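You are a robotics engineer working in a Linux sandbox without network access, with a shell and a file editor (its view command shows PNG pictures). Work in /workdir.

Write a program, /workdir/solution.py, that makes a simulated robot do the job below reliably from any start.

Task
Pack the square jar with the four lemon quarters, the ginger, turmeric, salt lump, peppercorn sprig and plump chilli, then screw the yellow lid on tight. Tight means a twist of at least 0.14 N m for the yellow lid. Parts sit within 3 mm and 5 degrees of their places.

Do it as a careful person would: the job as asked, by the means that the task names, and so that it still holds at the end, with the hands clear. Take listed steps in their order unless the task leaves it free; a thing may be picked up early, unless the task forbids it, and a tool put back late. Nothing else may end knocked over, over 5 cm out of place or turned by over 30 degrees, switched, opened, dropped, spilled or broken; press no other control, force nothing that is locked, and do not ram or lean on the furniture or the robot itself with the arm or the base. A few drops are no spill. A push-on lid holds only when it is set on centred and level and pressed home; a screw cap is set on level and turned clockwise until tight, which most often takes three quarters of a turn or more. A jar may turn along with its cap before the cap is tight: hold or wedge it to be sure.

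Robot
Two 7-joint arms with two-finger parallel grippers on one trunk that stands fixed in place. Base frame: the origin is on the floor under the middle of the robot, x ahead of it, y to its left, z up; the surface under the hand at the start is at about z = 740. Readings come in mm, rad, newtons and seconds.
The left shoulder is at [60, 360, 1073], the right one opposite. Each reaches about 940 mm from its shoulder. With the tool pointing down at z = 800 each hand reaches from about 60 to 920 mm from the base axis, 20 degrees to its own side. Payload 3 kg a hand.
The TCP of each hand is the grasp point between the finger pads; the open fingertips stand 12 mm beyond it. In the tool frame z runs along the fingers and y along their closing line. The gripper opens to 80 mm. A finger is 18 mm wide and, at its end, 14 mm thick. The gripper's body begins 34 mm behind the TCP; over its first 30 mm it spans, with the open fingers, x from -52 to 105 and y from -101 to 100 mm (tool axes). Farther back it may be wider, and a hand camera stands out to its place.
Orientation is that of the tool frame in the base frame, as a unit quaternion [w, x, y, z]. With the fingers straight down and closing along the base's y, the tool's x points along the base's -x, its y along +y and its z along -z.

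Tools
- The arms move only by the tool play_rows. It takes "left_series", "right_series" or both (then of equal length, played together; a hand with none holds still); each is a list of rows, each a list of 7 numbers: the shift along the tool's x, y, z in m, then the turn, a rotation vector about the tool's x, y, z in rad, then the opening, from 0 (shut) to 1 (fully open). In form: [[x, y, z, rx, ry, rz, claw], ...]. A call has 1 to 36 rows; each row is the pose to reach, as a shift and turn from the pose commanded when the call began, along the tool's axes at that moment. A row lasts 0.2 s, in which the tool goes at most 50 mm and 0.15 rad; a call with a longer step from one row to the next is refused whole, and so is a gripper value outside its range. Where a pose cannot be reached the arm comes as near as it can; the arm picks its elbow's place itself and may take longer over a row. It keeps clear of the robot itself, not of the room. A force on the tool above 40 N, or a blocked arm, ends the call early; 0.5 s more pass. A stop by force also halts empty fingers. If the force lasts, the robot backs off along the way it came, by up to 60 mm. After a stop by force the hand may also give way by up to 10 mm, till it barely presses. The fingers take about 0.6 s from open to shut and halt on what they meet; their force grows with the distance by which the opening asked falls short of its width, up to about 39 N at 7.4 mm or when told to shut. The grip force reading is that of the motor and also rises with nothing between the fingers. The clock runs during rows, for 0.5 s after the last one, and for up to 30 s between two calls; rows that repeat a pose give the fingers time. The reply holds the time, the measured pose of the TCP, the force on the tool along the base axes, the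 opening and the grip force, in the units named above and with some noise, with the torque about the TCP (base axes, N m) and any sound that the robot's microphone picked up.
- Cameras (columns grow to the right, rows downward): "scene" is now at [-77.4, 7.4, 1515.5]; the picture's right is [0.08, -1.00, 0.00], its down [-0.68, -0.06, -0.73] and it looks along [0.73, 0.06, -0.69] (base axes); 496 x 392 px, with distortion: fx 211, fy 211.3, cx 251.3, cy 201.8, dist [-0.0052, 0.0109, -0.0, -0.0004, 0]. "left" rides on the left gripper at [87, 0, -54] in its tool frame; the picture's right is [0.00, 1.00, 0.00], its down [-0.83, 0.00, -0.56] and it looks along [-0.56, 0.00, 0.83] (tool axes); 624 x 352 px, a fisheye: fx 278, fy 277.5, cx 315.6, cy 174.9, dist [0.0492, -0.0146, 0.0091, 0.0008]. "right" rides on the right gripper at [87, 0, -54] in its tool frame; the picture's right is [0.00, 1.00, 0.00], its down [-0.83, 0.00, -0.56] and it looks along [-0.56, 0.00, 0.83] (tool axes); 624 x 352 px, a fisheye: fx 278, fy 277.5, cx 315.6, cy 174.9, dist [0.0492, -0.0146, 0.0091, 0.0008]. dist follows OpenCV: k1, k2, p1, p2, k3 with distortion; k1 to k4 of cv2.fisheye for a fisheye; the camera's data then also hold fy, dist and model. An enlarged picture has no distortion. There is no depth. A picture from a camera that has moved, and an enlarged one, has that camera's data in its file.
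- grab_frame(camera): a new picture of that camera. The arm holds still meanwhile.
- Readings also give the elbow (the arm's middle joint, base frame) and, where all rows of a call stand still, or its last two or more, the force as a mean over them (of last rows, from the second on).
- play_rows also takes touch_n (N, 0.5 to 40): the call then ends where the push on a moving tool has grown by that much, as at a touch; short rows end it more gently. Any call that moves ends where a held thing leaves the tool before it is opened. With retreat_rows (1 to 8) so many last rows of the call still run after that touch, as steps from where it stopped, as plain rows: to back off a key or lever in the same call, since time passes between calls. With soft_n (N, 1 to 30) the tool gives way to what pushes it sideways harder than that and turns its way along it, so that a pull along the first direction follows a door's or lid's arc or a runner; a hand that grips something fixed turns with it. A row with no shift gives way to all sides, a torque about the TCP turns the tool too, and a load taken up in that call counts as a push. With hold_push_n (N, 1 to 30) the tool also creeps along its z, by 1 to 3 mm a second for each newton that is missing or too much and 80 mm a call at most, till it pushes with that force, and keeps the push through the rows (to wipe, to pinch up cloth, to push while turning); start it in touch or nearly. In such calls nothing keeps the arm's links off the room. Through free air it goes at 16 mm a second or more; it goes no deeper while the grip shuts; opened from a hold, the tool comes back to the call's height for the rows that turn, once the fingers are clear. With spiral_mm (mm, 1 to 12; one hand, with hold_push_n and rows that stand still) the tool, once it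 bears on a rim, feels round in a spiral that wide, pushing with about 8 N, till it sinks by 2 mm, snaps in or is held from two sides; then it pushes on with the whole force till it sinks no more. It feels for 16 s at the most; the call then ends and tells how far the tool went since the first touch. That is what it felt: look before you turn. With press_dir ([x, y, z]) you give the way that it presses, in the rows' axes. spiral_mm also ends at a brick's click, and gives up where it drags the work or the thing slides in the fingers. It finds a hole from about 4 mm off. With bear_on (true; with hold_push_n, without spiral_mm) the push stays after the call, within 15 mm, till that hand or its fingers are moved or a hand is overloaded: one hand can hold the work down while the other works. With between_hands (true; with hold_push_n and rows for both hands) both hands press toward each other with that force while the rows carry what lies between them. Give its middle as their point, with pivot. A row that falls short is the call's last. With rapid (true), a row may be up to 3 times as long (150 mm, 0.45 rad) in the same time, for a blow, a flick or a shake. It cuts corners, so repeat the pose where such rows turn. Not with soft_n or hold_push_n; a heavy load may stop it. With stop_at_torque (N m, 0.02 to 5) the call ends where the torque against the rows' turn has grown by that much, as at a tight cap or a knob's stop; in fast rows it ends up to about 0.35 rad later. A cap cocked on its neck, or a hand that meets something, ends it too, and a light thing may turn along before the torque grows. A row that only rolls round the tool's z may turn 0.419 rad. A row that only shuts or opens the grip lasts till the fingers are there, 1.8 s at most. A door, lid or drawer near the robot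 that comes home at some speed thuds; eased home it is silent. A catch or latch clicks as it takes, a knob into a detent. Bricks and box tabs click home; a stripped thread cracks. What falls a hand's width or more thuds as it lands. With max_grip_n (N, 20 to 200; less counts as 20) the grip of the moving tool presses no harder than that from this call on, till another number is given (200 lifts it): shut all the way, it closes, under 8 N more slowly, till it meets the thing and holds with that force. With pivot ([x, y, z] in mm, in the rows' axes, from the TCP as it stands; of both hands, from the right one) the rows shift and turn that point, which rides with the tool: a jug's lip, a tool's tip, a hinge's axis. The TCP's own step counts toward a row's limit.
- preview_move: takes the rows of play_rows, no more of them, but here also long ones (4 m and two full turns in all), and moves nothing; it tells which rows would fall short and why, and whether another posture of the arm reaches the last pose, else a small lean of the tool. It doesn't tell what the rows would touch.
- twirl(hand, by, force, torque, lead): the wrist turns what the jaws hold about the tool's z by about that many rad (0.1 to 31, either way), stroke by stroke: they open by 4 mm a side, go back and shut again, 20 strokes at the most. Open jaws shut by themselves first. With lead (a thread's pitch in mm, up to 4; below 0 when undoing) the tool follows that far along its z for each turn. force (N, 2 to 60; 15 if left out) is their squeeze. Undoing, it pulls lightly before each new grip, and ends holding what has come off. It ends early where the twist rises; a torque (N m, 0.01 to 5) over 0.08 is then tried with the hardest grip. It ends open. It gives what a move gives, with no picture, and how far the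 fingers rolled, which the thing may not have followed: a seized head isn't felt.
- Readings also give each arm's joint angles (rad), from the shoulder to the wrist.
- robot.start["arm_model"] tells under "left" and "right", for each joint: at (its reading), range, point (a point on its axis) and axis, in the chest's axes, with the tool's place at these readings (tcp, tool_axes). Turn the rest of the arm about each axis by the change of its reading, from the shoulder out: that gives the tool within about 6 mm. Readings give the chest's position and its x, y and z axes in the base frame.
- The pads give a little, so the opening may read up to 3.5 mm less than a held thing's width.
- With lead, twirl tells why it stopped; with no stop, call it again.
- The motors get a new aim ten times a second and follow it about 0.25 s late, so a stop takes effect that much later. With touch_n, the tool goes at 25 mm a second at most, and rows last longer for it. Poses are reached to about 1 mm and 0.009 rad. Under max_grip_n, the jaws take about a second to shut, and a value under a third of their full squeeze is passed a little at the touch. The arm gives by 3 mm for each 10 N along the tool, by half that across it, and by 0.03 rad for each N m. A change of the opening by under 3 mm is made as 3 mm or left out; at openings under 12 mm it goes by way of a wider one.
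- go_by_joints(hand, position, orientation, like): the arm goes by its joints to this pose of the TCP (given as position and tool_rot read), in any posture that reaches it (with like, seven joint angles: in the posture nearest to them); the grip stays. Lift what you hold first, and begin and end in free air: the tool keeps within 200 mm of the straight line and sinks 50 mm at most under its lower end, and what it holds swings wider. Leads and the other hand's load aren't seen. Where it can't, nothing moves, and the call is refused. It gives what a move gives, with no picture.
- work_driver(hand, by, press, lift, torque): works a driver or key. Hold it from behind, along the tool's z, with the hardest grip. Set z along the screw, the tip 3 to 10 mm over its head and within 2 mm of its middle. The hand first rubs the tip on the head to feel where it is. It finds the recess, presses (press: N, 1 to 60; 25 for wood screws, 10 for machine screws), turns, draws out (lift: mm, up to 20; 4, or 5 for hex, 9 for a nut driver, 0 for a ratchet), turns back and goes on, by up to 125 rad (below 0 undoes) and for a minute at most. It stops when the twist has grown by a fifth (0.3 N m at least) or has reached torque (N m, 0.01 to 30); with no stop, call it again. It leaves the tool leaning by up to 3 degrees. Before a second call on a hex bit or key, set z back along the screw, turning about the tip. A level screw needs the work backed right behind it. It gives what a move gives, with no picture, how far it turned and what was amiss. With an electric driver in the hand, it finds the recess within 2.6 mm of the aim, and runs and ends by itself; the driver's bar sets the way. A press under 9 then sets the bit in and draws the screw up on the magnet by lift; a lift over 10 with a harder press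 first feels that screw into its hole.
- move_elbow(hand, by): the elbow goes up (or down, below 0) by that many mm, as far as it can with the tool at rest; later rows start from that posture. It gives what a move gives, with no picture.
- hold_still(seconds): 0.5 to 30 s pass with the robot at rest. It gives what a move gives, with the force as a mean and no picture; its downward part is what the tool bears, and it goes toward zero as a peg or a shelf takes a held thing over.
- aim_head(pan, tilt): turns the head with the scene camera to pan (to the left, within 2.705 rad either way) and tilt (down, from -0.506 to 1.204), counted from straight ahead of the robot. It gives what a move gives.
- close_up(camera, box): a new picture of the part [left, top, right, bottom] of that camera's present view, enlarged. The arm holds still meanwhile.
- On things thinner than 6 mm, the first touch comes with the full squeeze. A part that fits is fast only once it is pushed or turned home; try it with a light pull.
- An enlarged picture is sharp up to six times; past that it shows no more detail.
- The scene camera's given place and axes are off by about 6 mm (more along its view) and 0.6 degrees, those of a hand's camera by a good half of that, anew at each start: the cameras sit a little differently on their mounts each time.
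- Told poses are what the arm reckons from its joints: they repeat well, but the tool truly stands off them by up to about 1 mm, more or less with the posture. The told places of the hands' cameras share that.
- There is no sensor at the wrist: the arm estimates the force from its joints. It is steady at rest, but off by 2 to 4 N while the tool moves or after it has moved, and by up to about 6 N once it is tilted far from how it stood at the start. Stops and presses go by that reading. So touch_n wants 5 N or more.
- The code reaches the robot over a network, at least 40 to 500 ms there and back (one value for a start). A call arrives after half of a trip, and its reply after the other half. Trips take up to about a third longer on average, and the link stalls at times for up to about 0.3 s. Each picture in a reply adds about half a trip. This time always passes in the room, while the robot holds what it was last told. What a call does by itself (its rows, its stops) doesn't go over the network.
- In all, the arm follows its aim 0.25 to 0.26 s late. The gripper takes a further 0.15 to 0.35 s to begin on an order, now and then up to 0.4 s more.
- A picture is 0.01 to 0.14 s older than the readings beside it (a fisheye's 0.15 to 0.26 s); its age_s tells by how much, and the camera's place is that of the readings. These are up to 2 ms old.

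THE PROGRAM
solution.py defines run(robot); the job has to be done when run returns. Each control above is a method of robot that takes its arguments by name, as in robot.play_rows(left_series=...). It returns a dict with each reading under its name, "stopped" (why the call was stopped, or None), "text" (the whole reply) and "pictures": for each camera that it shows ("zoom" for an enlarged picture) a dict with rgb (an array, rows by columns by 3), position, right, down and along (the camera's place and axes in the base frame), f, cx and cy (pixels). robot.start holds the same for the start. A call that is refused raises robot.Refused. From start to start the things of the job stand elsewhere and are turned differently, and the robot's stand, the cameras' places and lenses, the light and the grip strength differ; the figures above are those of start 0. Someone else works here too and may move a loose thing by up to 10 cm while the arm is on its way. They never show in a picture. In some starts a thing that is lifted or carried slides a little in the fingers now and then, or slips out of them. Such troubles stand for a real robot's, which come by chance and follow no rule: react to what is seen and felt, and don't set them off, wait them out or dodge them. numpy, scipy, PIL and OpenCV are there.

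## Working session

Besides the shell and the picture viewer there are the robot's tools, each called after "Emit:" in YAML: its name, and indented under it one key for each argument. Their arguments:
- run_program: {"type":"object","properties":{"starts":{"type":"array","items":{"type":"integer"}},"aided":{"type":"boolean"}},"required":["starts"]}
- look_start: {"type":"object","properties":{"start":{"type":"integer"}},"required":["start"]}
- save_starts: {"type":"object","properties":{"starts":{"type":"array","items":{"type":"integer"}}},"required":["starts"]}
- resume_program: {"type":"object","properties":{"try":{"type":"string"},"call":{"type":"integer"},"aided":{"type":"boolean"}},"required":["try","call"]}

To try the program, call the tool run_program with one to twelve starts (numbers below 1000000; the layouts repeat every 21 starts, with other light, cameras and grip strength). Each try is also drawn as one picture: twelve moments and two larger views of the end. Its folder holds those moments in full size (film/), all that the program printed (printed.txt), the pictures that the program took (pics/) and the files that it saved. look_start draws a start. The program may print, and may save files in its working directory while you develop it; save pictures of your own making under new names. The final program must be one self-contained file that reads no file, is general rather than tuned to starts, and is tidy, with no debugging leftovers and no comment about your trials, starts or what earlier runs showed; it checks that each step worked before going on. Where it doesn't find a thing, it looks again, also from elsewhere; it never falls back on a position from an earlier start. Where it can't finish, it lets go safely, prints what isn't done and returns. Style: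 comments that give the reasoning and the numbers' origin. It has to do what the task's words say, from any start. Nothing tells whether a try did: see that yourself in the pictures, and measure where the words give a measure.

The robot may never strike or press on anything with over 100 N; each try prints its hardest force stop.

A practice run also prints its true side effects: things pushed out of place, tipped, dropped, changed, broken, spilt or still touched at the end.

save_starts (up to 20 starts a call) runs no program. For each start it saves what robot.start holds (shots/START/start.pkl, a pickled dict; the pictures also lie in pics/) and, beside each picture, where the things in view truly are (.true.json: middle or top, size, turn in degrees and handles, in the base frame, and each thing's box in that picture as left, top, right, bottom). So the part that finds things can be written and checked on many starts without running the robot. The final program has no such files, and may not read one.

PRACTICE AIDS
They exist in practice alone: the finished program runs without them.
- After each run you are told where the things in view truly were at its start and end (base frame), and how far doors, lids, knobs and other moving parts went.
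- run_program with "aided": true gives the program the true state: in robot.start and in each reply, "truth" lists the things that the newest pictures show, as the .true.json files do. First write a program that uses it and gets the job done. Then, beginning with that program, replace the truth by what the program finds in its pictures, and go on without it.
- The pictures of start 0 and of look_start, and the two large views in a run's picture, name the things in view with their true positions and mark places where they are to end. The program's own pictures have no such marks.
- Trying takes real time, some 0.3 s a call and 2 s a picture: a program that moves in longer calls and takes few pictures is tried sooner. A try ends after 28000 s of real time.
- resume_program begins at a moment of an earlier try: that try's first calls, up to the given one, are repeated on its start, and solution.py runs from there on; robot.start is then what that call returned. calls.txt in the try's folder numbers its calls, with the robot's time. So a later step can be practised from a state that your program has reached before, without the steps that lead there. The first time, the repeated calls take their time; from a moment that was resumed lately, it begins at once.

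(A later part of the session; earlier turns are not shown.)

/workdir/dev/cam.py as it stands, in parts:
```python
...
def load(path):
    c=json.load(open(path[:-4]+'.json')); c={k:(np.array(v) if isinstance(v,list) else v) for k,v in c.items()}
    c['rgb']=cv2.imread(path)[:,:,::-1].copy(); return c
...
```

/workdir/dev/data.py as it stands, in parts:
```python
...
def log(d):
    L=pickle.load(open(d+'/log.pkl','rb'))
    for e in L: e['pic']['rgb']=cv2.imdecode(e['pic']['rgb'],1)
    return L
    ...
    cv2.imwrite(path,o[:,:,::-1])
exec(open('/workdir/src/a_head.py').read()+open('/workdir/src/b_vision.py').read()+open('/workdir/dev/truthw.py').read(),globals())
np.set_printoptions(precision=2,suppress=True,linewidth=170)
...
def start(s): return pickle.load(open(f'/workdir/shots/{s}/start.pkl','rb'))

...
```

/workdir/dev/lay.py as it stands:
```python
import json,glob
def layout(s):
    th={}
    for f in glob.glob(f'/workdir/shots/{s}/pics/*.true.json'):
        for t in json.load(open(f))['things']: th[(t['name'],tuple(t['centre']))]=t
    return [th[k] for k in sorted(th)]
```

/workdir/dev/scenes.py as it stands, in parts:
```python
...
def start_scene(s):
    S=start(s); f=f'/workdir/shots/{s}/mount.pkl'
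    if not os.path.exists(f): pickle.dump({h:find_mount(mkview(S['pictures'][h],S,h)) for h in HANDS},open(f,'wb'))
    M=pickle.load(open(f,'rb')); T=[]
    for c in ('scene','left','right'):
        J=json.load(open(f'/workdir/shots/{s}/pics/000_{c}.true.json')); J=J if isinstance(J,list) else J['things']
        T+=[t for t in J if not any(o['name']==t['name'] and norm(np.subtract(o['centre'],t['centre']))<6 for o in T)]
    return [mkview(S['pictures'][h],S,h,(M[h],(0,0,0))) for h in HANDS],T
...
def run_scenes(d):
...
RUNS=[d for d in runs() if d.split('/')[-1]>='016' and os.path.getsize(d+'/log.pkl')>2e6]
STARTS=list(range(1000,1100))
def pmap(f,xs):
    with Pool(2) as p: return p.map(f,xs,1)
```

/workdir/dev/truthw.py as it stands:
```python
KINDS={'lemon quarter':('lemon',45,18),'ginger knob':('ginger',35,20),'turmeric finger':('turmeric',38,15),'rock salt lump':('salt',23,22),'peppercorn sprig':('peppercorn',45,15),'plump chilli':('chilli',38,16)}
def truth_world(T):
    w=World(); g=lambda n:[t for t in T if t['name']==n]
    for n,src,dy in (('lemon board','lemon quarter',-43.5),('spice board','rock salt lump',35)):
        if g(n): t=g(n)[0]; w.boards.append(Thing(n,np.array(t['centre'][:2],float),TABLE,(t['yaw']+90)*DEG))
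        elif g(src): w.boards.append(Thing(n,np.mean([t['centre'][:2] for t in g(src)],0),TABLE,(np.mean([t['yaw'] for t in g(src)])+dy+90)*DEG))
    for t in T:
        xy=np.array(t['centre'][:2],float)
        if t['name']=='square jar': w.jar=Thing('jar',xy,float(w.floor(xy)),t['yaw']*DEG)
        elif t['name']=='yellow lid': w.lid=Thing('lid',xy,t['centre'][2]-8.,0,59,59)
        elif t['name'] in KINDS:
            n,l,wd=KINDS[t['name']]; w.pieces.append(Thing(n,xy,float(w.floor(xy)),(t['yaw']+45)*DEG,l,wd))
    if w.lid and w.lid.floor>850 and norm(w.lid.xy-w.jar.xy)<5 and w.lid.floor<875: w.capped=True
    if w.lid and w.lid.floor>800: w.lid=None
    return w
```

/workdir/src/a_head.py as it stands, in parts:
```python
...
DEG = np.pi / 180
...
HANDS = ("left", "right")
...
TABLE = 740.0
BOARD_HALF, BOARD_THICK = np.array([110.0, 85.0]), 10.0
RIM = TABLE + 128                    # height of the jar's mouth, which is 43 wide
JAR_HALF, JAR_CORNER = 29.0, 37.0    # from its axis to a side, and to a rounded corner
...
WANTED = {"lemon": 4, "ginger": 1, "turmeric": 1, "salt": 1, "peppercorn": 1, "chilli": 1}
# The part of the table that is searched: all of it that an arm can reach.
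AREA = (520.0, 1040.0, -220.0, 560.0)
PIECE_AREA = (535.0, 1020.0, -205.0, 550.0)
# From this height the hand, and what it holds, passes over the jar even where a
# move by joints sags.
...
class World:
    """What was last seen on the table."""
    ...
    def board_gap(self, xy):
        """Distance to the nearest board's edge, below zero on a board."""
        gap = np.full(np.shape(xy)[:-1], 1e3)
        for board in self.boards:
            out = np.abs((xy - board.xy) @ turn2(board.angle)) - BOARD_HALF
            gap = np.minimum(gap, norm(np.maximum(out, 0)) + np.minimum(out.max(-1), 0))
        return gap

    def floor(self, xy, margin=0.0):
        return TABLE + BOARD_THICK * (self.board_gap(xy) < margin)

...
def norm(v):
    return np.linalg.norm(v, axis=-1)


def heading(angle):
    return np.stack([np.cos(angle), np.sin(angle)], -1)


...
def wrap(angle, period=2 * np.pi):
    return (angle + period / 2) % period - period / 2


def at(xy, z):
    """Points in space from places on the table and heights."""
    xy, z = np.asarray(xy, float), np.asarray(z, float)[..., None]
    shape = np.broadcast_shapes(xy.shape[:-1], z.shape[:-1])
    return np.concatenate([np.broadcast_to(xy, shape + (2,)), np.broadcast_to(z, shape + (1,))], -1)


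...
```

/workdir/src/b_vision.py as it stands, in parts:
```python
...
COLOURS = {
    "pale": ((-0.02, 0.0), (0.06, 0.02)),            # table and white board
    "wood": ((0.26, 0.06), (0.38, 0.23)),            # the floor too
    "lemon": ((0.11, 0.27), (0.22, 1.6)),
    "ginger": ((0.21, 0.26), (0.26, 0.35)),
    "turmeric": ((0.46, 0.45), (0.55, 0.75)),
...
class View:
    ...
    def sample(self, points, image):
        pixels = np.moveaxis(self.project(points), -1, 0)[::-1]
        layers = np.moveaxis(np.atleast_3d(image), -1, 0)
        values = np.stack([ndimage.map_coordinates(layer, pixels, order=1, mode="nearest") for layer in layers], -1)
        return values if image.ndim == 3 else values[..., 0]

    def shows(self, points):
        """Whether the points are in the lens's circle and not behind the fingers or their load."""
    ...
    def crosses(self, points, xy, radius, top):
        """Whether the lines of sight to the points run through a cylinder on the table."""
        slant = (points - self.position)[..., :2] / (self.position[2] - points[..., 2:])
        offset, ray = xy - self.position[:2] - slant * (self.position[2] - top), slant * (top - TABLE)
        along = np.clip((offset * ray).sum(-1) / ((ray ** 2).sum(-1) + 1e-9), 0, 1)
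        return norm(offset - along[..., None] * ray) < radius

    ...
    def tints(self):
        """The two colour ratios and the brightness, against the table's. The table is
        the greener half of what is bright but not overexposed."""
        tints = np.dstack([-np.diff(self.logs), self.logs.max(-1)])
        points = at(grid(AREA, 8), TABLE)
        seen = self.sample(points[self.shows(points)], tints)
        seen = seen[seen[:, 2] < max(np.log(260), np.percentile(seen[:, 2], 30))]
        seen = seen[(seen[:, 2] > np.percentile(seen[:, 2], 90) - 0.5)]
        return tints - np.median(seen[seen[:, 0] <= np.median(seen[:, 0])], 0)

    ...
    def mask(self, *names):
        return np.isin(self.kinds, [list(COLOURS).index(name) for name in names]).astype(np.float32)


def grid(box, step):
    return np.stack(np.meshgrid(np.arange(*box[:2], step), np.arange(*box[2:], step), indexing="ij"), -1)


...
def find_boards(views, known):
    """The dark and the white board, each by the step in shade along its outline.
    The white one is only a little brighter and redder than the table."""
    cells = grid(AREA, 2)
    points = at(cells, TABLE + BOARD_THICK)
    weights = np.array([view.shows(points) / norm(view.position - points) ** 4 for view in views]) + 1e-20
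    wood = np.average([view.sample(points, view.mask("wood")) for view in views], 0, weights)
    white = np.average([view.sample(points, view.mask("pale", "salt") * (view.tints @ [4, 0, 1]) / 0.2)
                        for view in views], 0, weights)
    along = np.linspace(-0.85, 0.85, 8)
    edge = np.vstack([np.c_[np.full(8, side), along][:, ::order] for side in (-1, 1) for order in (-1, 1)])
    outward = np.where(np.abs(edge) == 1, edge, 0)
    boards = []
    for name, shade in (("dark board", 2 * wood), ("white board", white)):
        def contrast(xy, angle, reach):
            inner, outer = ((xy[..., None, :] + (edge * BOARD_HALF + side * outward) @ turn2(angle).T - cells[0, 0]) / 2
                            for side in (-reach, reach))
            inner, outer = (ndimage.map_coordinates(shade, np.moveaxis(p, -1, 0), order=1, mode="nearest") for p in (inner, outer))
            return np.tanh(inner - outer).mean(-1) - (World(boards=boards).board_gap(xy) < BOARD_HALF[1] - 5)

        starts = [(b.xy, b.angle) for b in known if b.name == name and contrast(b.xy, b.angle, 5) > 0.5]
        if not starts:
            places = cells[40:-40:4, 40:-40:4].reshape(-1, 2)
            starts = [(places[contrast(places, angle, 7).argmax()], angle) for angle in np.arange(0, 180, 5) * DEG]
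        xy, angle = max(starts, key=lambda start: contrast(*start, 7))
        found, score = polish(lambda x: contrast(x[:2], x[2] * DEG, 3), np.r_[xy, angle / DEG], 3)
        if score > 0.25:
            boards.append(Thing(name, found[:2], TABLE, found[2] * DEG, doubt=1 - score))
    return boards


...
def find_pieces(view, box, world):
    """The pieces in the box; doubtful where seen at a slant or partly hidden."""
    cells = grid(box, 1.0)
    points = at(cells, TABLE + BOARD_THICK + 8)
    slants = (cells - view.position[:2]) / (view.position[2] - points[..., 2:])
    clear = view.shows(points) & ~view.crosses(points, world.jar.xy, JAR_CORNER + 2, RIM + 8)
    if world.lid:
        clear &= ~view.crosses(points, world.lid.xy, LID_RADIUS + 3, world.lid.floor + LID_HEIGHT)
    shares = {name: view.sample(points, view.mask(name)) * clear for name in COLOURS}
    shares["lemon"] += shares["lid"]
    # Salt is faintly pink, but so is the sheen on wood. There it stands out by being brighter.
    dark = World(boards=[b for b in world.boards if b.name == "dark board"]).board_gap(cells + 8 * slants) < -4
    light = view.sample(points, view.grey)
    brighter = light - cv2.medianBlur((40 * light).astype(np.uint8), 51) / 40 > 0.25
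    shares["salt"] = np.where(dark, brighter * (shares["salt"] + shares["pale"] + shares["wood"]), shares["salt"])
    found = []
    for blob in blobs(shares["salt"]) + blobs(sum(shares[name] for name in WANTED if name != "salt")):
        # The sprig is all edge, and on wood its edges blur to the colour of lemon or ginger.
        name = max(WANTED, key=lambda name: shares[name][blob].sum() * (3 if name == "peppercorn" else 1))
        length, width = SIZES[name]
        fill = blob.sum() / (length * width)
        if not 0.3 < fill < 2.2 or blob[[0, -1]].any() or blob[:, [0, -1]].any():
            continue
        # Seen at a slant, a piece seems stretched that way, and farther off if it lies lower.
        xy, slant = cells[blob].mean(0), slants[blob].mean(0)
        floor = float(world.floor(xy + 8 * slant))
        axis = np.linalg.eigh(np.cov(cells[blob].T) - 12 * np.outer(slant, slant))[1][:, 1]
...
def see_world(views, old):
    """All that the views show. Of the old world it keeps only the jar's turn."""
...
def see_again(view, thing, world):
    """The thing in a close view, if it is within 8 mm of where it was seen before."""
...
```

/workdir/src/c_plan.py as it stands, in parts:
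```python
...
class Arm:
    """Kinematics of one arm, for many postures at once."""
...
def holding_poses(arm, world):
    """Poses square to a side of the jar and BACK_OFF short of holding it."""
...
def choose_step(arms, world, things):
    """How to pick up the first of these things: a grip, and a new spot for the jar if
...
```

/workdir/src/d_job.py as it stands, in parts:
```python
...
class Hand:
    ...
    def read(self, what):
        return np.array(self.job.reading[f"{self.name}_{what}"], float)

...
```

View /tmp/gh.png

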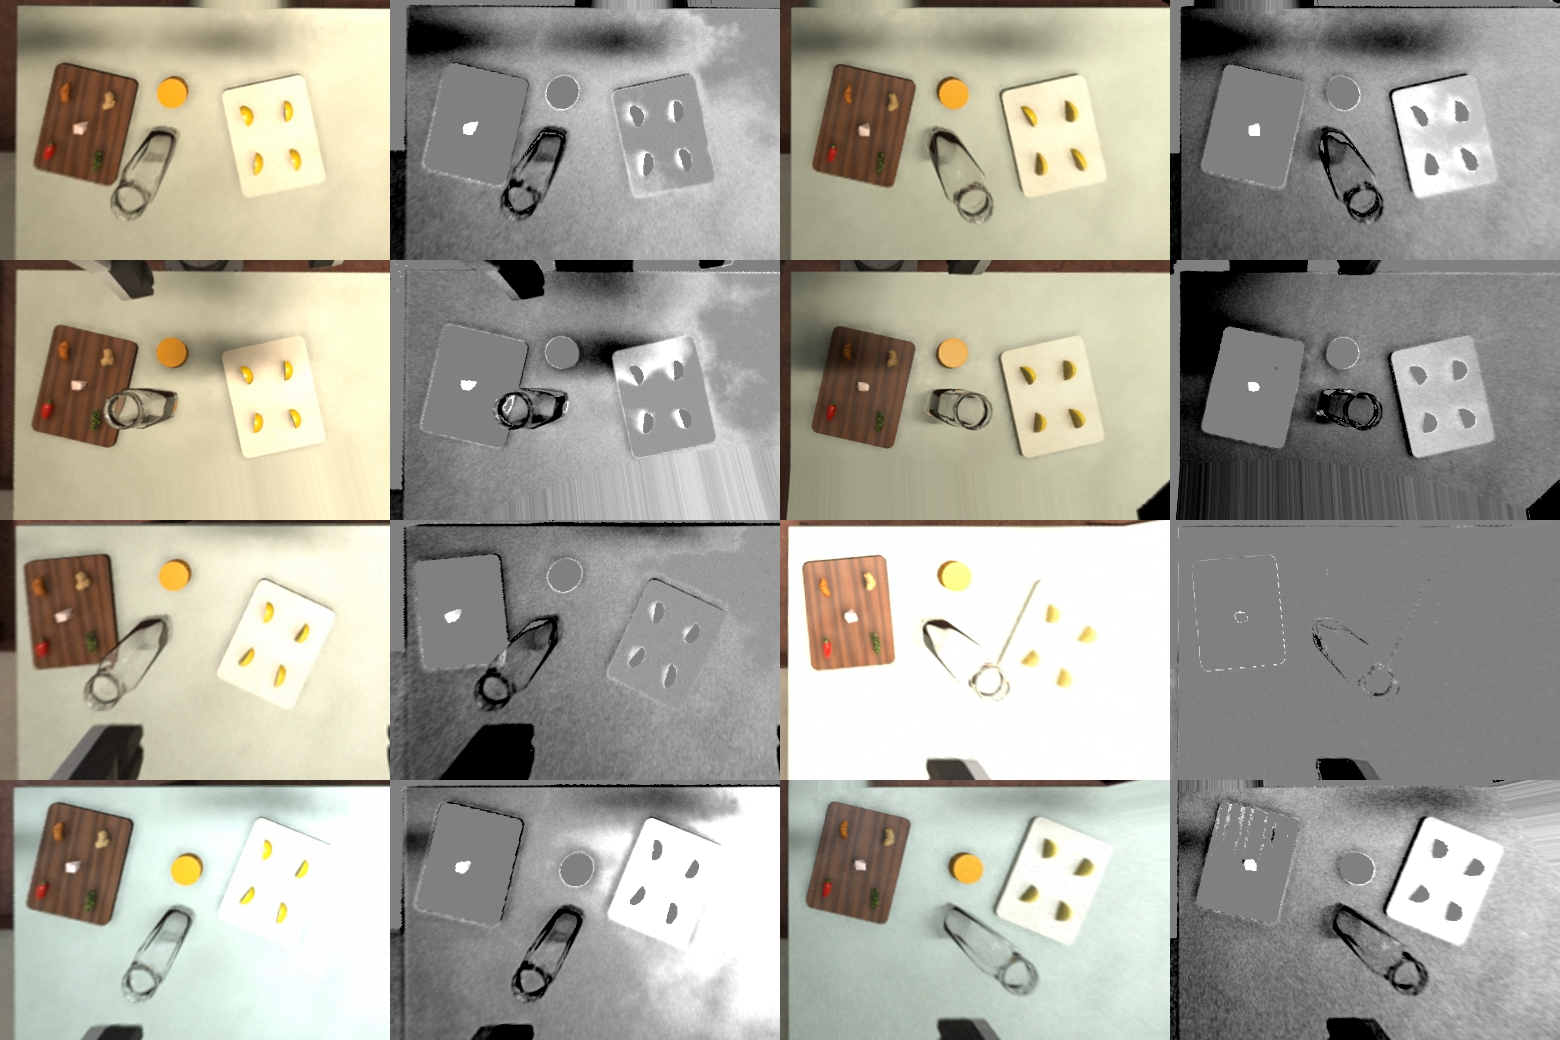

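```bash
cd /workdir && cat > dev/ev.py <<'E'
import sys
exec(open('/workdir/dev/scenes.py').read())
def judge(label,views,T,old,partial=False):
    tw=truth_world(T); msgs=[]; st={}
    if tw.jar: tw.pieces=[p for p in tw.pieces if norm(p.xy-tw.jar.xy)>30]
    try: w=see_world(views,old)
    except Trouble as t: return old,[f'{label} {t}'],st
    for tb in tw.boards:
        n='white board' if 'lemon' in tb.name else 'dark board'
        b=[b for b in w.boards if b.name==n]
        if not b: msgs.append(f'{label} MISS {n}'); continue
        e=norm(b[0].xy-tb.xy); a=abs(wrap(b[0].angle-tb.angle,np.pi))/DEG; st.setdefault(n,[]).append((e,a,b[0].doubt))
        if e>8 or a>5: msgs.append(f'{label} BAD {n} {e:.0f} {a:.0f} doubt {b[0].doubt:.2f}')
    if tw.jar:
        e=norm(w.jar.xy-tw.jar.xy); st.setdefault('jar',[]).append((e,0,w.jar.doubt))
        if e>7: msgs.append(f'{label} BAD jar {e:.0f} doubt {w.jar.doubt:.2f}')
    if w.capped!=tw.capped: msgs.append(f'{label} capped {w.capped}')
    if tw.lid:
        if not w.lid: msgs.append(f'{label} MISS lid')
        else:
            e=norm(w.lid.xy-tw.lid.xy); st.setdefault('lid',[]).append((e,0,w.lid.doubt))
            if e>7: msgs.append(f'{label} BAD lid {e:.0f}')
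    used=set()
    for p in tw.pieces:
        c=[(norm(q.xy-p.xy),i) for i,q in enumerate(w.pieces) if q.name==p.name and norm(q.xy-p.xy)<15]
        if not c:
            if not partial or any(v.shows(at(p.xy,758)) and not v.crosses(at(p.xy,758),tw.jar.xy,50,876) for v in views): msgs.append(f'{label} MISS {p.name} {p.xy}')
            continue
        e,i=min(c); used.add(i); q=w.pieces[i]; a=abs(wrap(q.angle-p.angle,np.pi))/DEG*(p.name!='salt'); st.setdefault(p.name,[]).append((e,a,q.doubt))
        if (e>7.5 or a>22 or q.floor!=p.floor) and q.doubt<2: msgs.append(f'{label} BAD {p.name} {e:.0f} {a:.0f} {q.floor} doubt {q.doubt:.2f}')
    msgs+=[f'{label} GHOST {q.name} {q.xy} doubt {q.doubt:.2f}' for i,q in enumerate(w.pieces) if i not in used]
    return w,msgs,st
def do(x):
    M=[];S={}
    def add(m,st):
        M.extend(m)
        for k,v in st.items(): S.setdefault(k,[]).extend(v)
    if isinstance(x,int):
        vs,T=start_scene(x); add(*judge(str(x),vs,T,World(),True)[1:])
    else:
        L,B,sc=run_scenes(x); w=World()
        for i,vs,T in sc[::STEP]+sc[-1:]*(STEP>1):
            w,m,st=judge(f'{x[14:]}#{i}',vs,T,w); add(m,st)
        for i,e in enumerate(L):
            if 'fetch' in e['tags'][:2] or 'fetch' in e['tags'][:3]:
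                T=[t for t in e['truth'] if 'board' not in t['name']]+list(B.values()); tw=truth_world(T+[t for t in e['all'].get('square jar',[])])
                v=view(e,e['cal']); c=[p for p in tw.pieces if norm(p.xy-v.tcp[:2])<14]
                if not c: continue
                p=c[0]; q=see_again(v,p,tw)
                if not q: add([f'{x[14:]}#{i} close MISS {p.name}'],{}); continue
                e_,a=norm(q.xy-p.xy),abs(wrap(q.angle-p.angle,np.pi))/DEG*(p.name!='salt')
                add([f'{x[14:]}#{i} close BAD {p.name} {e_:.1f} {a:.0f} doubt {q.doubt:.2f}']*bool(e_>5.5 or a>20),{'close '+p.name:[(e_,a,q.doubt)]})
    return M,S
STEP=3
if __name__=='__main__':
    xs={'r':RUNS,'s':STARTS}.get(sys.argv[1]) or [int(a) if a.isdigit() else '/workdir/runs/'+a for a in sys.argv[1:]]
    R=pmap(do,xs); S={}
    for m,st in R:
        for k,v in st.items(): S.setdefault(k,[]).extend(v)
    M=[l for m,_ in R for l in m]; print(len(M),'messages'); print('\n'.join(M[:60]))
    for k,v in sorted(S.items()): print('%-18s n %4d'%(k,len(v)),'err',np.percentile(np.array(v)[:,0],[50,95,100]).round(1),'ang',np.percentile(np.array(v)[:,1],[50,95,100]).round(0),'doubt',np.percentile(np.array(v)[:,2],[50,95,100]))
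E
python - <<'E'
import re
p='/workdir/src/b_vision.py'; s=open(p).read()
s=s.replace('''        tints = np.dstack([-np.diff(self.logs), self.logs.max(-1)])
        points = at(grid(AREA, 8), TABLE)
        seen = self.sample(points[self.shows(points)], tints)
        seen = seen[seen[:, 2] < max(np.log(260), np.percentile(seen[:, 2], 30))]
        seen = seen[(seen[:, 2] > np.percentile(seen[:, 2], 90) - 0.5)]
''','''        tints = np.dstack([-np.diff(self.logs), self.grey])
        points = at(grid(AREA, 8), TABLE)
        points = points[self.shows(points)]
        peak = self.sample(points, self.logs.max(-1))
        sound = peak < max(np.log(260), np.percentile(peak, 30) + 1e-3)
        seen = self.sample(points[sound & (peak > np.percentile(peak[sound], 90) - 0.5)], tints)
''')
s=s.replace('''    The white one is only a little brighter and redder than the table."""''','''    The white one is only a sixth brighter than the table."""''')
s=s.replace('''    weights = np.array([view.shows(points) / norm(view.position - points) ** 4 for view in views]) + 1e-20
    wood = np.average([view.sample(points, view.mask("wood")) for view in views], 0, weights)
    white = np.average([view.sample(points, view.mask("pale", "salt") * (view.tints @ [4, 0, 1]) / 0.2)
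                        for view in views], 0, weights)
''','''    weights = np.array([view.shows(points) for view in views]) + 1e-9
    wood = np.average([view.sample(points, view.mask("wood")) for view in views], 0, weights)
    white = np.average([view.sample(points, view.mask("pale", "salt") * view.tints[..., 2]) for view in views], 0, weights)
''')
s=s.replace('''(("dark board", 2 * wood), ("white board", white))''','''(("dark board", wood / 0.5), ("white board", white / 0.08))''')
s=s.replace('if score > 0.25:\n            boards','if score > 0.5:\n            boards')
s=s.replace('''    clear = view.shows(points) & ~view.crosses(points, world.jar.xy, JAR_CORNER + 2, RIM + 8)
''','''    clear = view.shows(points) & ~view.crosses(points, world.jar.xy, JAR_CORNER + 2, RIM + 8)
    clear &= (cells + (BOARD_THICK + 8) * slants > TABLE_CORNER).all(-1)    # the floor has their colours too
''')
old=s[s.index('    shares = {name: view.sample(points, view.mask(name)) * clear'):s.index('    found = []\n    for blob in blobs')]
s=s.replace(old,'''    shares = {name: view.sample(points, view.mask(name)) * clear for name in COLOURS}
    shares["lemon"] += shares["lid"]
    # Shade and glare tint the pale surfaces, so there a piece must differ from its
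    # surroundings as well. On wood, whose sheen is as pink, salt must be brighter.
    tints = np.clip(view.sample(points, view.tints) * 80 + 128, 0, 255).astype(np.uint8)
    apart = (tints - cv2.medianBlur(tints, 51).astype(np.float32)) / 80
    dark = World(boards=[b for b in world.boards if b.name == "dark board"]).board_gap(cells + 8 * slants) < -4
    salt = np.where(dark, (shares["salt"] + shares["pale"] + shares["wood"]) * (apart[..., 2] > 0.25),
                    shares["salt"] * (apart[..., 0] > 0.05))
    shares = {name: share * (dark | (norm(apart[..., :2]) > 0.2)) for name, share in shares.items()} | {"salt": salt}
''')
open(p,'w').write(s)
p='/workdir/src/a_head.py'; s=open(p).read()
s=s.replace('''AREA = (520.0, 1040.0, -220.0, 560.0)
PIECE_AREA = (535.0, 1020.0, -205.0, 550.0)
''','''AREA = (520.0, 1040.0, -220.0, 560.0)
TABLE_CORNER = np.array([542.0, -197.0])    # the near right one, and 7 for the robot's stand
''')
open(p,'w').write(s)
p='/workdir/src/b_vision.py'; s=open(p).read()
open(p,'w').write(s.replace('PIECE_AREA','AREA'))
E
time python dev/ev.py r
```

```text
51 messages
016_start0#24 close BAD ginger 7.5 48 doubt 5.14
016_start0#32 close MISS salt
017_start10#24 close MISS ginger
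017_start10#32 close MISS salt
017_start12#24 close MISS ginger
017_start12#32 close MISS salt
017_start13#24 close MISS ginger
017_start13#32 close MISS salt
017_start14#24 close MISS ginger
017_start14#32 close MISS salt
017_start15#24 close MISS ginger
017_start15#32 close MISS salt
017_start17#24 close MISS ginger
017_start17#32 close MISS salt
017_start18#24 close MISS ginger
017_start18#32 close MISS salt
017_start19#24 close MISS ginger
017_start19#32 close MISS salt
017_start20#24 close MISS ginger
017_start20#32 close MISS salt
017_start22#24 close MISS ginger
017_start22#32 close MISS salt
017_start6#24 close MISS ginger
017_start6#32 close MISS salt
017_start9#24 close MISS ginger
017_start9#32 close MISS salt
026_start30#24 close MISS ginger
026_start30#32 close MISS salt
026_start31#33 close MISS ginger
026_start31#41 close MISS salt
026_start32#24 close MISS ginger
026_start32#32 close MISS salt
026_start33#24 close MISS ginger
026_start33#32 close MISS salt
026_start34#24 close MISS ginger
026_start34#32 close MISS salt
026_start35#24 close MISS ginger
026_start35#32 close MISS salt
026_start36#42 close MISS ginger
026_start36#50 close MISS salt
026_start37#24 close MISS ginger
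026_start37#32 close MISS salt
026_start38#20 BAD lemon 8 7 750.0 doubt 0.87
026_start38#24 close MISS ginger
026_start38#32 close MISS salt
026_start39#24 close MISS ginger
026_start39#32 close MISS salt
026_start40#24 close MISS ginger
026_start40#32 close MISS salt
026_start41#24 close MISS ginger
026_start41#32 close MISS salt
chilli             n   90 err [2.1 3.8 4.4] ang [5. 6. 7.] doubt [0.7  0.92 0.97]
close chilli       n   25 err [1.1 1.7 2.2] ang [7. 8. 8.] doubt [0.44 0.48 0.5 ]
close ginger       n    1 err [7.5 7.5 7.5] ang [48. 48. 48.] doubt [5.14 5.14 5.14]
close lemon        n  109 err [3.3 4.3 5.5] ang [1. 2. 3.] doubt [0.77 0.93 1.06]
close peppercorn   n   25 err [0.7 1.3 1.8] ang [2. 3. 3.] doubt [0.78 0.94 0.96]
close turmeric     n   25 err [2.7 3.6 4.4] ang [3. 4. 4.] doubt [0.36 0.41 0.42]
dark board         n  137 err [2.7 4.8 5.3] ang [0. 1. 1.] doubt [0.1  0.15 0.17]
ginger             n   53 err [2.7 4.1 4.6] ang [12. 15. 15.] doubt [0.42 0.62 0.64]
jar                n  137 err [1.2 2.4 4.5] ang [0. 0. 0.] doubt [0.45 0.57 0.6 ]
lemon              n  138 err [3.7 5.9 8.2] ang [1. 4. 7.] doubt [0.82 1.11 1.2 ]
lid                n  117 err [1.3 2.6 3.4] ang [0. 0. 0.] doubt [0.26 0.29 0.3 ]
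peppercorn         n   79 err [1.4 2.7 3.8] ang [3. 4. 5.] doubt [0.68 0.95 1.  ]
salt               n   78 err [2.3 3.9 5. ] ang [0. 0. 0.] doubt [0.57 0.78 0.83]
turmeric           n   53 err [2.3 3.5 4.3] ang [2. 4. 4.] doubt [0.45 0.62 0.66]
white board        n  137 err [1.9 3.5 4.1] ang [0. 1. 1.] doubt [0.03 0.12 0.21]
real	4m56.820s
user	9m10.898s
sys	0m27.143s
```

```bash
cd /workdir && time python dev/ev.py s
```

```text
85 messages
1000 the jar is not in sight
1001 the jar is not in sight
1002 the jar is not in sight
1004 the jar is not in sight
1005 the jar is not in sight
1007 the jar is not in sight
1008 the jar is not in sight
1009 the jar is not in sight
1010 the jar is not in sight
1011 the jar is not in sight
1013 the jar is not in sight
1014 the jar is not in sight
1015 the jar is not in sight
1016 the jar is not in sight
1017 the jar is not in sight
1019 the jar is not in sight
1020 the jar is not in sight
1022 the jar is not in sight
1023 the jar is not in sight
1024 the jar is not in sight
1025 BAD lemon 8 13 750.0 doubt 1.07
1025 BAD lemon 9 6 750.0 doubt 1.08
1026 the jar is not in sight
1027 the jar is not in sight
1028 the jar is not in sight
1029 the jar is not in sight
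1030 the jar is not in sight
1031 the jar is not in sight
1035 the jar is not in sight
1036 the jar is not in sight
1037 the jar is not in sight
1038 the jar is not in sight
1039 the jar is not in sight
1040 the jar is not in sight
1041 the jar is not in sight
1042 the jar is not in sight
1044 the jar is not in sight
1045 the jar is not in sight
1046 the jar is not in sight
1047 the jar is not in sight
1048 the jar is not in sight
1049 the jar is not in sight
1050 the jar is not in sight
1051 the jar is not in sight
1052 the jar is not in sight
1056 the jar is not in sight
1057 the jar is not in sight
1058 the jar is not in sight
1059 the jar is not in sight
1060 the jar is not in sight
1061 the jar is not in sight
1062 the jar is not in sight
1064 the jar is not in sight
1065 the jar is not in sight
1066 the jar is not in sight
1067 the jar is not in sight
1068 the jar is not in sight
1069 the jar is not in sight
1071 the jar is not in sight
1072 the jar is not in sight
chilli             n   17 err [2.2 5.4 5.6] ang [5. 6. 7.] doubt [0.7  0.9  0.91]
dark board         n   17 err [3.2 5.3 5.4] ang [0. 1. 1.] doubt [0.12 0.22 0.28]
ginger             n   17 err [2.5 4.8 5.7] ang [12. 15. 16.] doubt [0.6  0.73 0.77]
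jar                n   17 err [2.2 3.6 4.1] ang [0. 0. 0.] doubt [0.57 0.64 0.64]
lemon              n   68 err [4.3 6.8 8.6] ang [ 3. 10. 15.] doubt [0.99 1.17 1.29]
lid                n   17 err [1.7 3.8 4.6] ang [0. 0. 0.] doubt [0.27 0.29 0.3 ]
peppercorn         n   17 err [1.9 4.2 5.1] ang [3. 5. 5.] doubt [0.81 1.04 1.16]
salt               n   17 err [2.5 5.  6.2] ang [0. 0. 0.] doubt [0.7  0.82 0.83]
turmeric           n   17 err [3.7 4.9 5.2] ang [2. 3. 4.] doubt [0.55 0.7  0.7 ]
white board        n   17 err [3.2 5.7 6.6] ang [1. 1. 1.] doubt [0.08 0.21 0.22]
real	3m15.955s
user	5m43.611s
sys	0m40.488s
```

```bash
cd /workdir && python - <<'E'
p='dev/ev.py'; s=open(p).read()
s=s.replace("    try: w=see_world(views,old)","    if partial: globals()['find_jar']=lambda v,k: tw.jar\n    try: w=see_world(views,old)")
s=s.replace("                v=view(e,e['cal']);","                for b in tw.boards: b.name='white board' if 'lemon' in b.name else 'dark board'\n                v=view(e,e['cal']);")
s=s.replace("for i,vs,T in sc[::STEP]+sc[-1:]*(STEP>1):","for i,vs,T in (sc[::STEP]+sc[-1:]*(STEP>1) if STEP else []):").replace("STEP=3","STEP=int(os.environ.get('STEP',3))")
s=s.replace("    try: w=see_world","    try: w=see_world").replace("    except Trouble as t:","    except Trouble as t:")
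open(p,'w').write(s)
E
export OMP_NUM_THREADS=1 OPENBLAS_NUM_THREADS=1; STEP=0 python dev/ev.py r; time python dev/ev.py s
```

```text
0 messages

close chilli       n   25 err [0.7 1.6 1.7] ang [6. 7. 7.] doubt [0.36 0.41 0.42]
close ginger       n   25 err [2.7 3.7 3.9] ang [14. 15. 15.] doubt [0.31 0.37 0.39]
close lemon        n  109 err [3.3 4.3 5.5] ang [1. 2. 3.] doubt [0.77 0.93 1.06]
close peppercorn   n   25 err [0.9 1.7 1.7] ang [2. 4. 5.] doubt [0.49 0.61 0.7 ]
close salt         n   25 err [2.5 4.3 4.4] ang [0. 0. 0.] doubt [0.58 0.86 0.9 ]
close turmeric     n   25 err [2.8 3.7 4.4] ang [3. 4. 4.] doubt [0.33 0.4  0.42]
63 messages
1002 BAD lemon 8 9 750.0 doubt 0.89
1002 BAD lemon 8 5 750.0 doubt 1.18
1002 BAD lemon 8 0 750.0 doubt 1.23
1004 BAD lemon 8 19 750.0 doubt 1.39
1004 BAD lemon 8 17 750.0 doubt 1.23
1004 BAD lemon 9 11 750.0 doubt 1.18
1004 GHOST peppercorn [835.42 -13.71] doubt 3.96
1004 GHOST chilli [ 838.04 -104.63] doubt 9.09
1005 BAD salt 9 0 750.0 doubt 1.51
1007 BAD lemon 8 1 750.0 doubt 1.20
1007 MISS ginger [639. -48.]
1007 GHOST peppercorn [638.29 -45.19] doubt 0.82
1009 BAD salt 9 0 750.0 doubt 1.44
1015 GHOST salt [654.23  36.44] doubt 6.03
1022 BAD lemon 8 6 750.0 doubt 0.94
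1024 BAD lemon 8 1 750.0 doubt 1.15
1024 BAD lemon 8 13 750.0 doubt 1.10
1024 BAD lemon 9 8 750.0 doubt 1.25
1024 BAD lemon 9 1 750.0 doubt 1.32
1025 BAD lemon 8 13 750.0 doubt 1.07
1025 BAD lemon 9 6 750.0 doubt 1.08
1029 BAD lemon 8 4 750.0 doubt 1.17
1038 BAD dark board 9 0 doubt 0.26
1038 BAD lemon 8 0 750.0 doubt 0.99
1038 BAD lemon 10 3 750.0 doubt 1.28
1038 BAD lemon 8 4 750.0 doubt 1.17
1039 BAD lemon 8 2 750.0 doubt 1.16
1046 BAD lemon 8 11 750.0 doubt 0.94
1048 BAD salt 8 0 750.0 doubt 1.19
1057 BAD lemon 8 12 750.0 doubt 0.99
1057 BAD lemon 8 9 750.0 doubt 1.03
1060 BAD white board 15 1 doubt 0.17
1064 BAD lemon 8 7 750.0 doubt 0.85
1064 BAD lemon 8 6 750.0 doubt 0.96
1068 BAD salt 8 0 750.0 doubt 1.16
1069 BAD salt 8 0 750.0 doubt 0.71
1072 BAD salt 8 0 750.0 doubt 0.76
1075 BAD salt 8 0 750.0 doubt 1.26
1077 BAD lemon 8 8 750.0 doubt 0.91
1077 BAD lemon 8 5 750.0 doubt 0.99
1081 BAD white board 9 1 doubt 0.24
1081 BAD lid 8
1081 BAD ginger 8 12 750.0 doubt 0.65
1081 BAD salt 10 0 750.0 doubt 0.71
1081 BAD peppercorn 8 3 750.0 doubt 0.91
1082 BAD white board 10 0 doubt 0.12
1086 BAD lemon 9 2 750.0 doubt 1.16
1086 BAD lemon 9 13 750.0 doubt 1.13
1086 BAD lemon 11 8 750.0 doubt 1.28
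1086 BAD lemon 11 1 750.0 doubt 1.35
1087 BAD lemon 10 5 750.0 doubt 0.93
1087 BAD lemon 10 15 750.0 doubt 1.13
1087 BAD lemon 12 10 750.0 doubt 1.14
1087 BAD lemon 12 6 750.0 doubt 1.19
1088 BAD lemon 8 0 750.0 doubt 1.29
1088 BAD lemon 8 17 750.0 doubt 1.25
1088 BAD lemon 10 13 750.0 doubt 1.19
1089 BAD lemon 8 6 750.0 doubt 0.87
1089 BAD lemon 9 3 750.0 doubt 0.98
1095 BAD dark board 11 1 doubt 0.28
chilli             n   99 err [2.6 5.4 6.1] ang [ 5.  6. 11.] doubt [0.84 1.27 1.46]
dark board         n  100 err [ 3.2  7.3 11.2] ang [0. 1. 4.] doubt [0.14 0.27 0.38]
ginger             n   99 err [2.8 6.4 8.1] ang [13. 17. 19.] doubt [0.66 1.05 1.94]
jar                n  100 err [0. 0. 0.] ang [0. 0. 0.] doubt [0. 0. 0.]
lemon              n  400 err [ 4.6  8.2 12.2] ang [ 4. 13. 19.] doubt [1.05 1.3  1.66]
lid                n  100 err [2.4 4.9 7.7] ang [0. 0. 0.] doubt [0.27 0.32 0.34]
peppercorn         n   99 err [2.3 5.2 7.5] ang [3. 6. 7.] doubt [0.94 1.67 3.35]
salt               n  100 err [3.6 8.1 9.7] ang [0. 0. 0.] doubt [0.75 1.26 3.72]
turmeric           n  100 err [3.7 5.3 6.9] ang [2. 4. 5.] doubt [0.65 0.95 2.54]
white board        n  100 err [ 3.4  7.  14.6] ang [0. 1. 3.] doubt [0.09 0.24 0.34]
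real	2m26.670s
user	4m29.678s
sys	0m17.558s
```

```bash
cd /workdir && for d in runs/016_start0 runs/017_start*; do echo -n "${d:5:12} "; grep "turned" $d/out.txt | awk '{v[NR]=$2":"$4 substr($5,1,1); if(NR<30){a=$4<0?-$4:$4; if(a>m)m=a}} END{printf "early max %.2f | ",m; for(i=NR-6;i<=NR;i++) printf "%s ",v[i]; print ""}'; done; cat dev/t3.py | head -40
```

```text
016_start0 early max 0.21 | 320:0.00F 330:-0.03F 340:-0.08F 350:0.21F 360:0.16F 370:0.40F 380:-0.19T 
017_start10 early max 0.24 | 320:0.02F 330:0.03F 340:0.17F 350:0.12F 360:0.30F 370:-0.01T 380:-0.09T 
017_start12 early max 0.18 | 320:0.09F 330:0.01F 340:0.12F 350:0.26F 360:0.31F 370:0.77F 380:-0.09T 
017_start13 early max 0.37 | 310:0.14F 320:0.08F 330:0.10F 340:0.03F 350:0.20F 360:0.44F 370:0.01T 
017_start14 early max 0.31 | 380:0.30F 390:0.21F 400:0.04F 410:0.34F 420:-0.01F 430:-0.14T 440:-0.01T 
017_start15 early max 0.18 | 320:-0.07F 330:-0.25F 340:-0.03F 350:0.12F 360:0.21F 370:0.44F 380:-0.07T 
017_start17 early max 0.19 | 330:0.03F 340:-0.02F 350:0.13F 360:0.19F 370:-0.04T 380:0.15F 390:0.48F 
017_start18 early max 0.32 | 300:0.01F 310:0.06F 320:-0.21F 330:0.16F 340:0.21F 350:0.44F 360:0.43F 
017_start19 early max 0.27 | 320:-0.10F 330:0.18F 340:0.20F 350:0.33F 360:0.34F 370:0.23T 380:0.01T 
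017_start20 early max 0.15 | 320:0.13F 330:0.16F 340:0.19F 350:0.22F 360:0.27F 370:0.65F 380:-0.14T 
017_start22 early max 0.21 | 320:0.07F 330:-0.09F 340:0.11F 350:0.31F 360:0.13F 370:-0.05T 380:-0.16T 
017_start6 early max 0.30 | 320:0.00F 330:-0.11F 340:0.10F 350:0.23F 360:0.31F 370:0.66F 380:-0.04T 
017_start9 early max 0.18 | 320:-0.12F 330:0.02F 340:0.15F 350:0.30F 360:0.34F 370:0.44F 380:-0.07T 
import pickle,time,sys
sys.path.insert(0,'/workdir/dev')
from lay import layout
exec(open('/workdir/src/a_head.py').read()+open('/workdir/src/c_plan.py').read()+open('/workdir/dev/truthw.py').read())
np.set_printoptions(precision=2,suppress=True,linewidth=160)
for s in map(int,sys.argv[1:]):
    d=pickle.load(open(f'/workdir/shots/{s}/start.pkl','rb'))
    A={h:Arm(h,d) for h in HANDS}
    w=truth_world(layout(s)); t=time.time(); out=[]
    home=w.jar.xy.copy()
    for k in range(16):
        things=sorted(w.pieces,key=lambda p:(list(WANTED).index(p.name),norm(p.xy-A['left'].shoulder)))+([w.lid] if w.lid else [])
        if not things: break
        pose,spot=choose_step(A,w,things); th=things[0]
        if pose:
            out.append('%s:%s%d/%d(%.1f)'%(th.name[:3],pose.hand[0],round(wrap(pose.facing-th.angle,np.pi)/DEG),round(pose.lean/DEG),pose.cost))
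            if th is w.lid:
                w.lid=None; out.append('hold'+str([round(p.facing/DEG) for p in holding_poses(A['right'],w)]))
            else: w.pieces=[p for p in w.pieces if p is not th]
        elif spot is not None:
            out.append('JAR%s^%d'%(spot.astype(int),path_height(w,spot)-740)); w.jar.xy=spot
        else:
            out.append('FAIL '+th.name); 
            if th is w.lid: w.lid=None
            else: w.pieces=[p for p in w.pieces if p is not th]
    print(s,home,round(time.time()-t),' '.join(out),flush=True)
```

```bash
cd /workdir && cat > dev/t4.py <<'E'
import pickle,time,sys
from multiprocessing import Pool
sys.path.insert(0,'/workdir/dev')
from lay import layout
exec(open('/workdir/src/a_head.py').read()+open('/workdir/src/c_plan.py').read()+open('/workdir/dev/truthw.py').read())
np.set_printoptions(precision=0,suppress=True,linewidth=160)
def do(k):
    rng=np.random.default_rng(k); s=k%21
    d=pickle.load(open(f'/workdir/shots/{s}/start.pkl','rb')); A={h:Arm(h,d) for h in HANDS}
    w=truth_world(layout(s))
    order=sorted(w.pieces,key=lambda p:(list(WANTED).index(p.name),p.xy[0]))
    i=rng.integers(13); th=(order+[w.lid,w.lid,w.jar,w.jar])[i]
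    if i<11: w.pieces=order[i:]
    elif rng.random()<.5: w.pieces=order[rng.integers(10):]
    for _ in range(500):
        xy=th.xy+rng.uniform(50,100)*heading(rng.uniform(0,7)); r=40 if th is w.jar else th.length/2
        if xy[0]<545+r or xy[1]<-195+r: continue
        if any(norm(xy-o.xy)<r+(40 if o is w.jar else o.length/2)+3 for o in w.pieces+[w.lid,w.jar] if o is not th): continue
        g=w.board_gap(xy)
        if abs(g)<r*0.8 or (th is w.jar and g<0): continue
        break
    else: return None
    th.xy=xy; th.floor=float(w.floor(xy)); th.angle+=rng.uniform(-.5,.5)*TURN
    out=[]; bad=False
    for _ in range(14 if th is w.jar else 3):
        things=sorted(w.pieces,key=lambda p:(p is not th,list(WANTED).index(p.name),p.xy[0]))+([w.lid] if w.lid else [])
        if not things: break
        pose,spot=choose_step(A,w,things); t=things[0]
        if pose or spot is None:
            if not pose: bad=True; out.append('FAIL '+t.name)
            if t is w.lid:
                w.lid=None
                if not holding_poses(A['right'],w): bad=True; out.append('NOHOLD %s'%w.jar.xy)
            else: w.pieces=[p for p in w.pieces if p is not t]
            if t is th: break
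        else: out.append('JAR%s'%spot); w.jar.xy=spot
    return th.name,bad,'%d %s %s ang %.0f gap %.0f '%(k,th.name,xy,wrap(th.angle,np.pi)/DEG,g)+' '.join(out)
TURN=float(sys.argv[3])
with Pool(2) as p: R=[r for r in p.map(do,range(int(sys.argv[1]),int(sys.argv[2])),1) if r]
print(Counter((r[0],r[1]) for r in R)); print('\n'.join(r[2] for r in R if r[1]))
E
export OMP_NUM_THREADS=1 OPENBLAS_NUM_THREADS=1; time python dev/t4.py 0 260 3
```

```text
Counter({('lemon', False): 55, ('lid', False): 45, ('jar', False): 40, ('turmeric', False): 22, ('salt', False): 21, ('chilli', False): 17, ('ginger', False): 14, ('lemon', True): 11, ('peppercorn', True): 10, ('peppercorn', False): 9, ('jar', True): 6, ('turmeric', True): 4, ('ginger', True): 3, ('chilli', True): 2, ('salt', True): 1})
9 turmeric [ 674. -138.] ang -65 gap 20 FAIL turmeric
16 peppercorn [950.   2.] ang 45 gap 29 FAIL peppercorn
19 peppercorn [932.  13.] ang -12 gap 39 FAIL peppercorn
26 jar [688.  64.] ang 38 gap 35 JAR[720. 108.] NOHOLD [720. 108.]
30 lemon [664. 452.] ang 4 gap 25 FAIL lemon
38 lemon [874. 226.] ang 42 gap 19 FAIL lemon
40 peppercorn [919.  19.] ang -77 gap 26 FAIL peppercorn
45 jar [836.  55.] ang -68 gap 55 JAR[792.  60.] NOHOLD [792.  60.]
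54 ginger [699.  37.] ang -26 gap 15 FAIL ginger
57 lemon [807. 323.] ang -24 gap -84 FAIL lemon
60 lemon [643. 418.] ang 5 gap 23 FAIL lemon
71 jar [854. 134.] ang -64 gap 79 JAR[804. 120.] NOHOLD [804. 120.]
74 lemon [825. 186.] ang -3 gap 27 FAIL lemon
103 peppercorn [856.  52.] ang 61 gap 21 FAIL peppercorn
106 peppercorn [862. -87.] ang -69 gap -65 FAIL peppercorn
112 lemon [880. 401.] ang 89 gap 27 FAIL lemon
115 chilli [875. -86.] ang -61 gap 40 FAIL chilli
116 lemon [934. 370.] ang 70 gap 18 FAIL lemon
124 jar [880. 134.] ang 35 gap 37 JAR[804. 120.] NOHOLD [804. 120.]
125 turmeric [ 584. -101.] ang -40 gap 16 FAIL turmeric
129 peppercorn [896. -33.] ang -18 gap 37 FAIL peppercorn
144 ginger [640. -30.] ang -82 gap 29 FAIL ginger
148 lemon [644. 414.] ang 48 gap 19 FAIL lemon
149 ginger [625.  29.] ang 46 gap 17 FAIL ginger
158 turmeric [603. -71.] ang -86 gap 25 FAIL turmeric
165 peppercorn [939. -59.] ang -79 gap 45 FAIL peppercorn
177 chilli [ 930. -167.] ang -54 gap 17 FAIL chilli
178 peppercorn [834.  76.] ang -36 gap 25 FAIL peppercorn
183 jar [879. 149.] ang -55 gap 102 JAR[804. 120.] NOHOLD [804. 120.]
207 lemon [746. 218.] ang 40 gap 31 FAIL lemon
229 salt [871. -43.] ang 60 gap -15 FAIL salt
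230 peppercorn [836. -23.] ang -85 gap 23 FAIL peppercorn
241 turmeric [ 694. -144.] ang 0 gap 19 FAIL turmeric
243 jar [894. 152.] ang 30 gap 115 JAR[804. 120.] NOHOLD [804. 120.]
253 peppercorn [944.   9.] ang 40 gap 18 FAIL peppercorn
254 lemon [973. 207.] ang -53 gap 28 FAIL lemon
255 lemon [874. 202.] ang 1 gap 19 FAIL lemon
real	3m3.903s
user	6m2.750s
sys	0m0.284s
```

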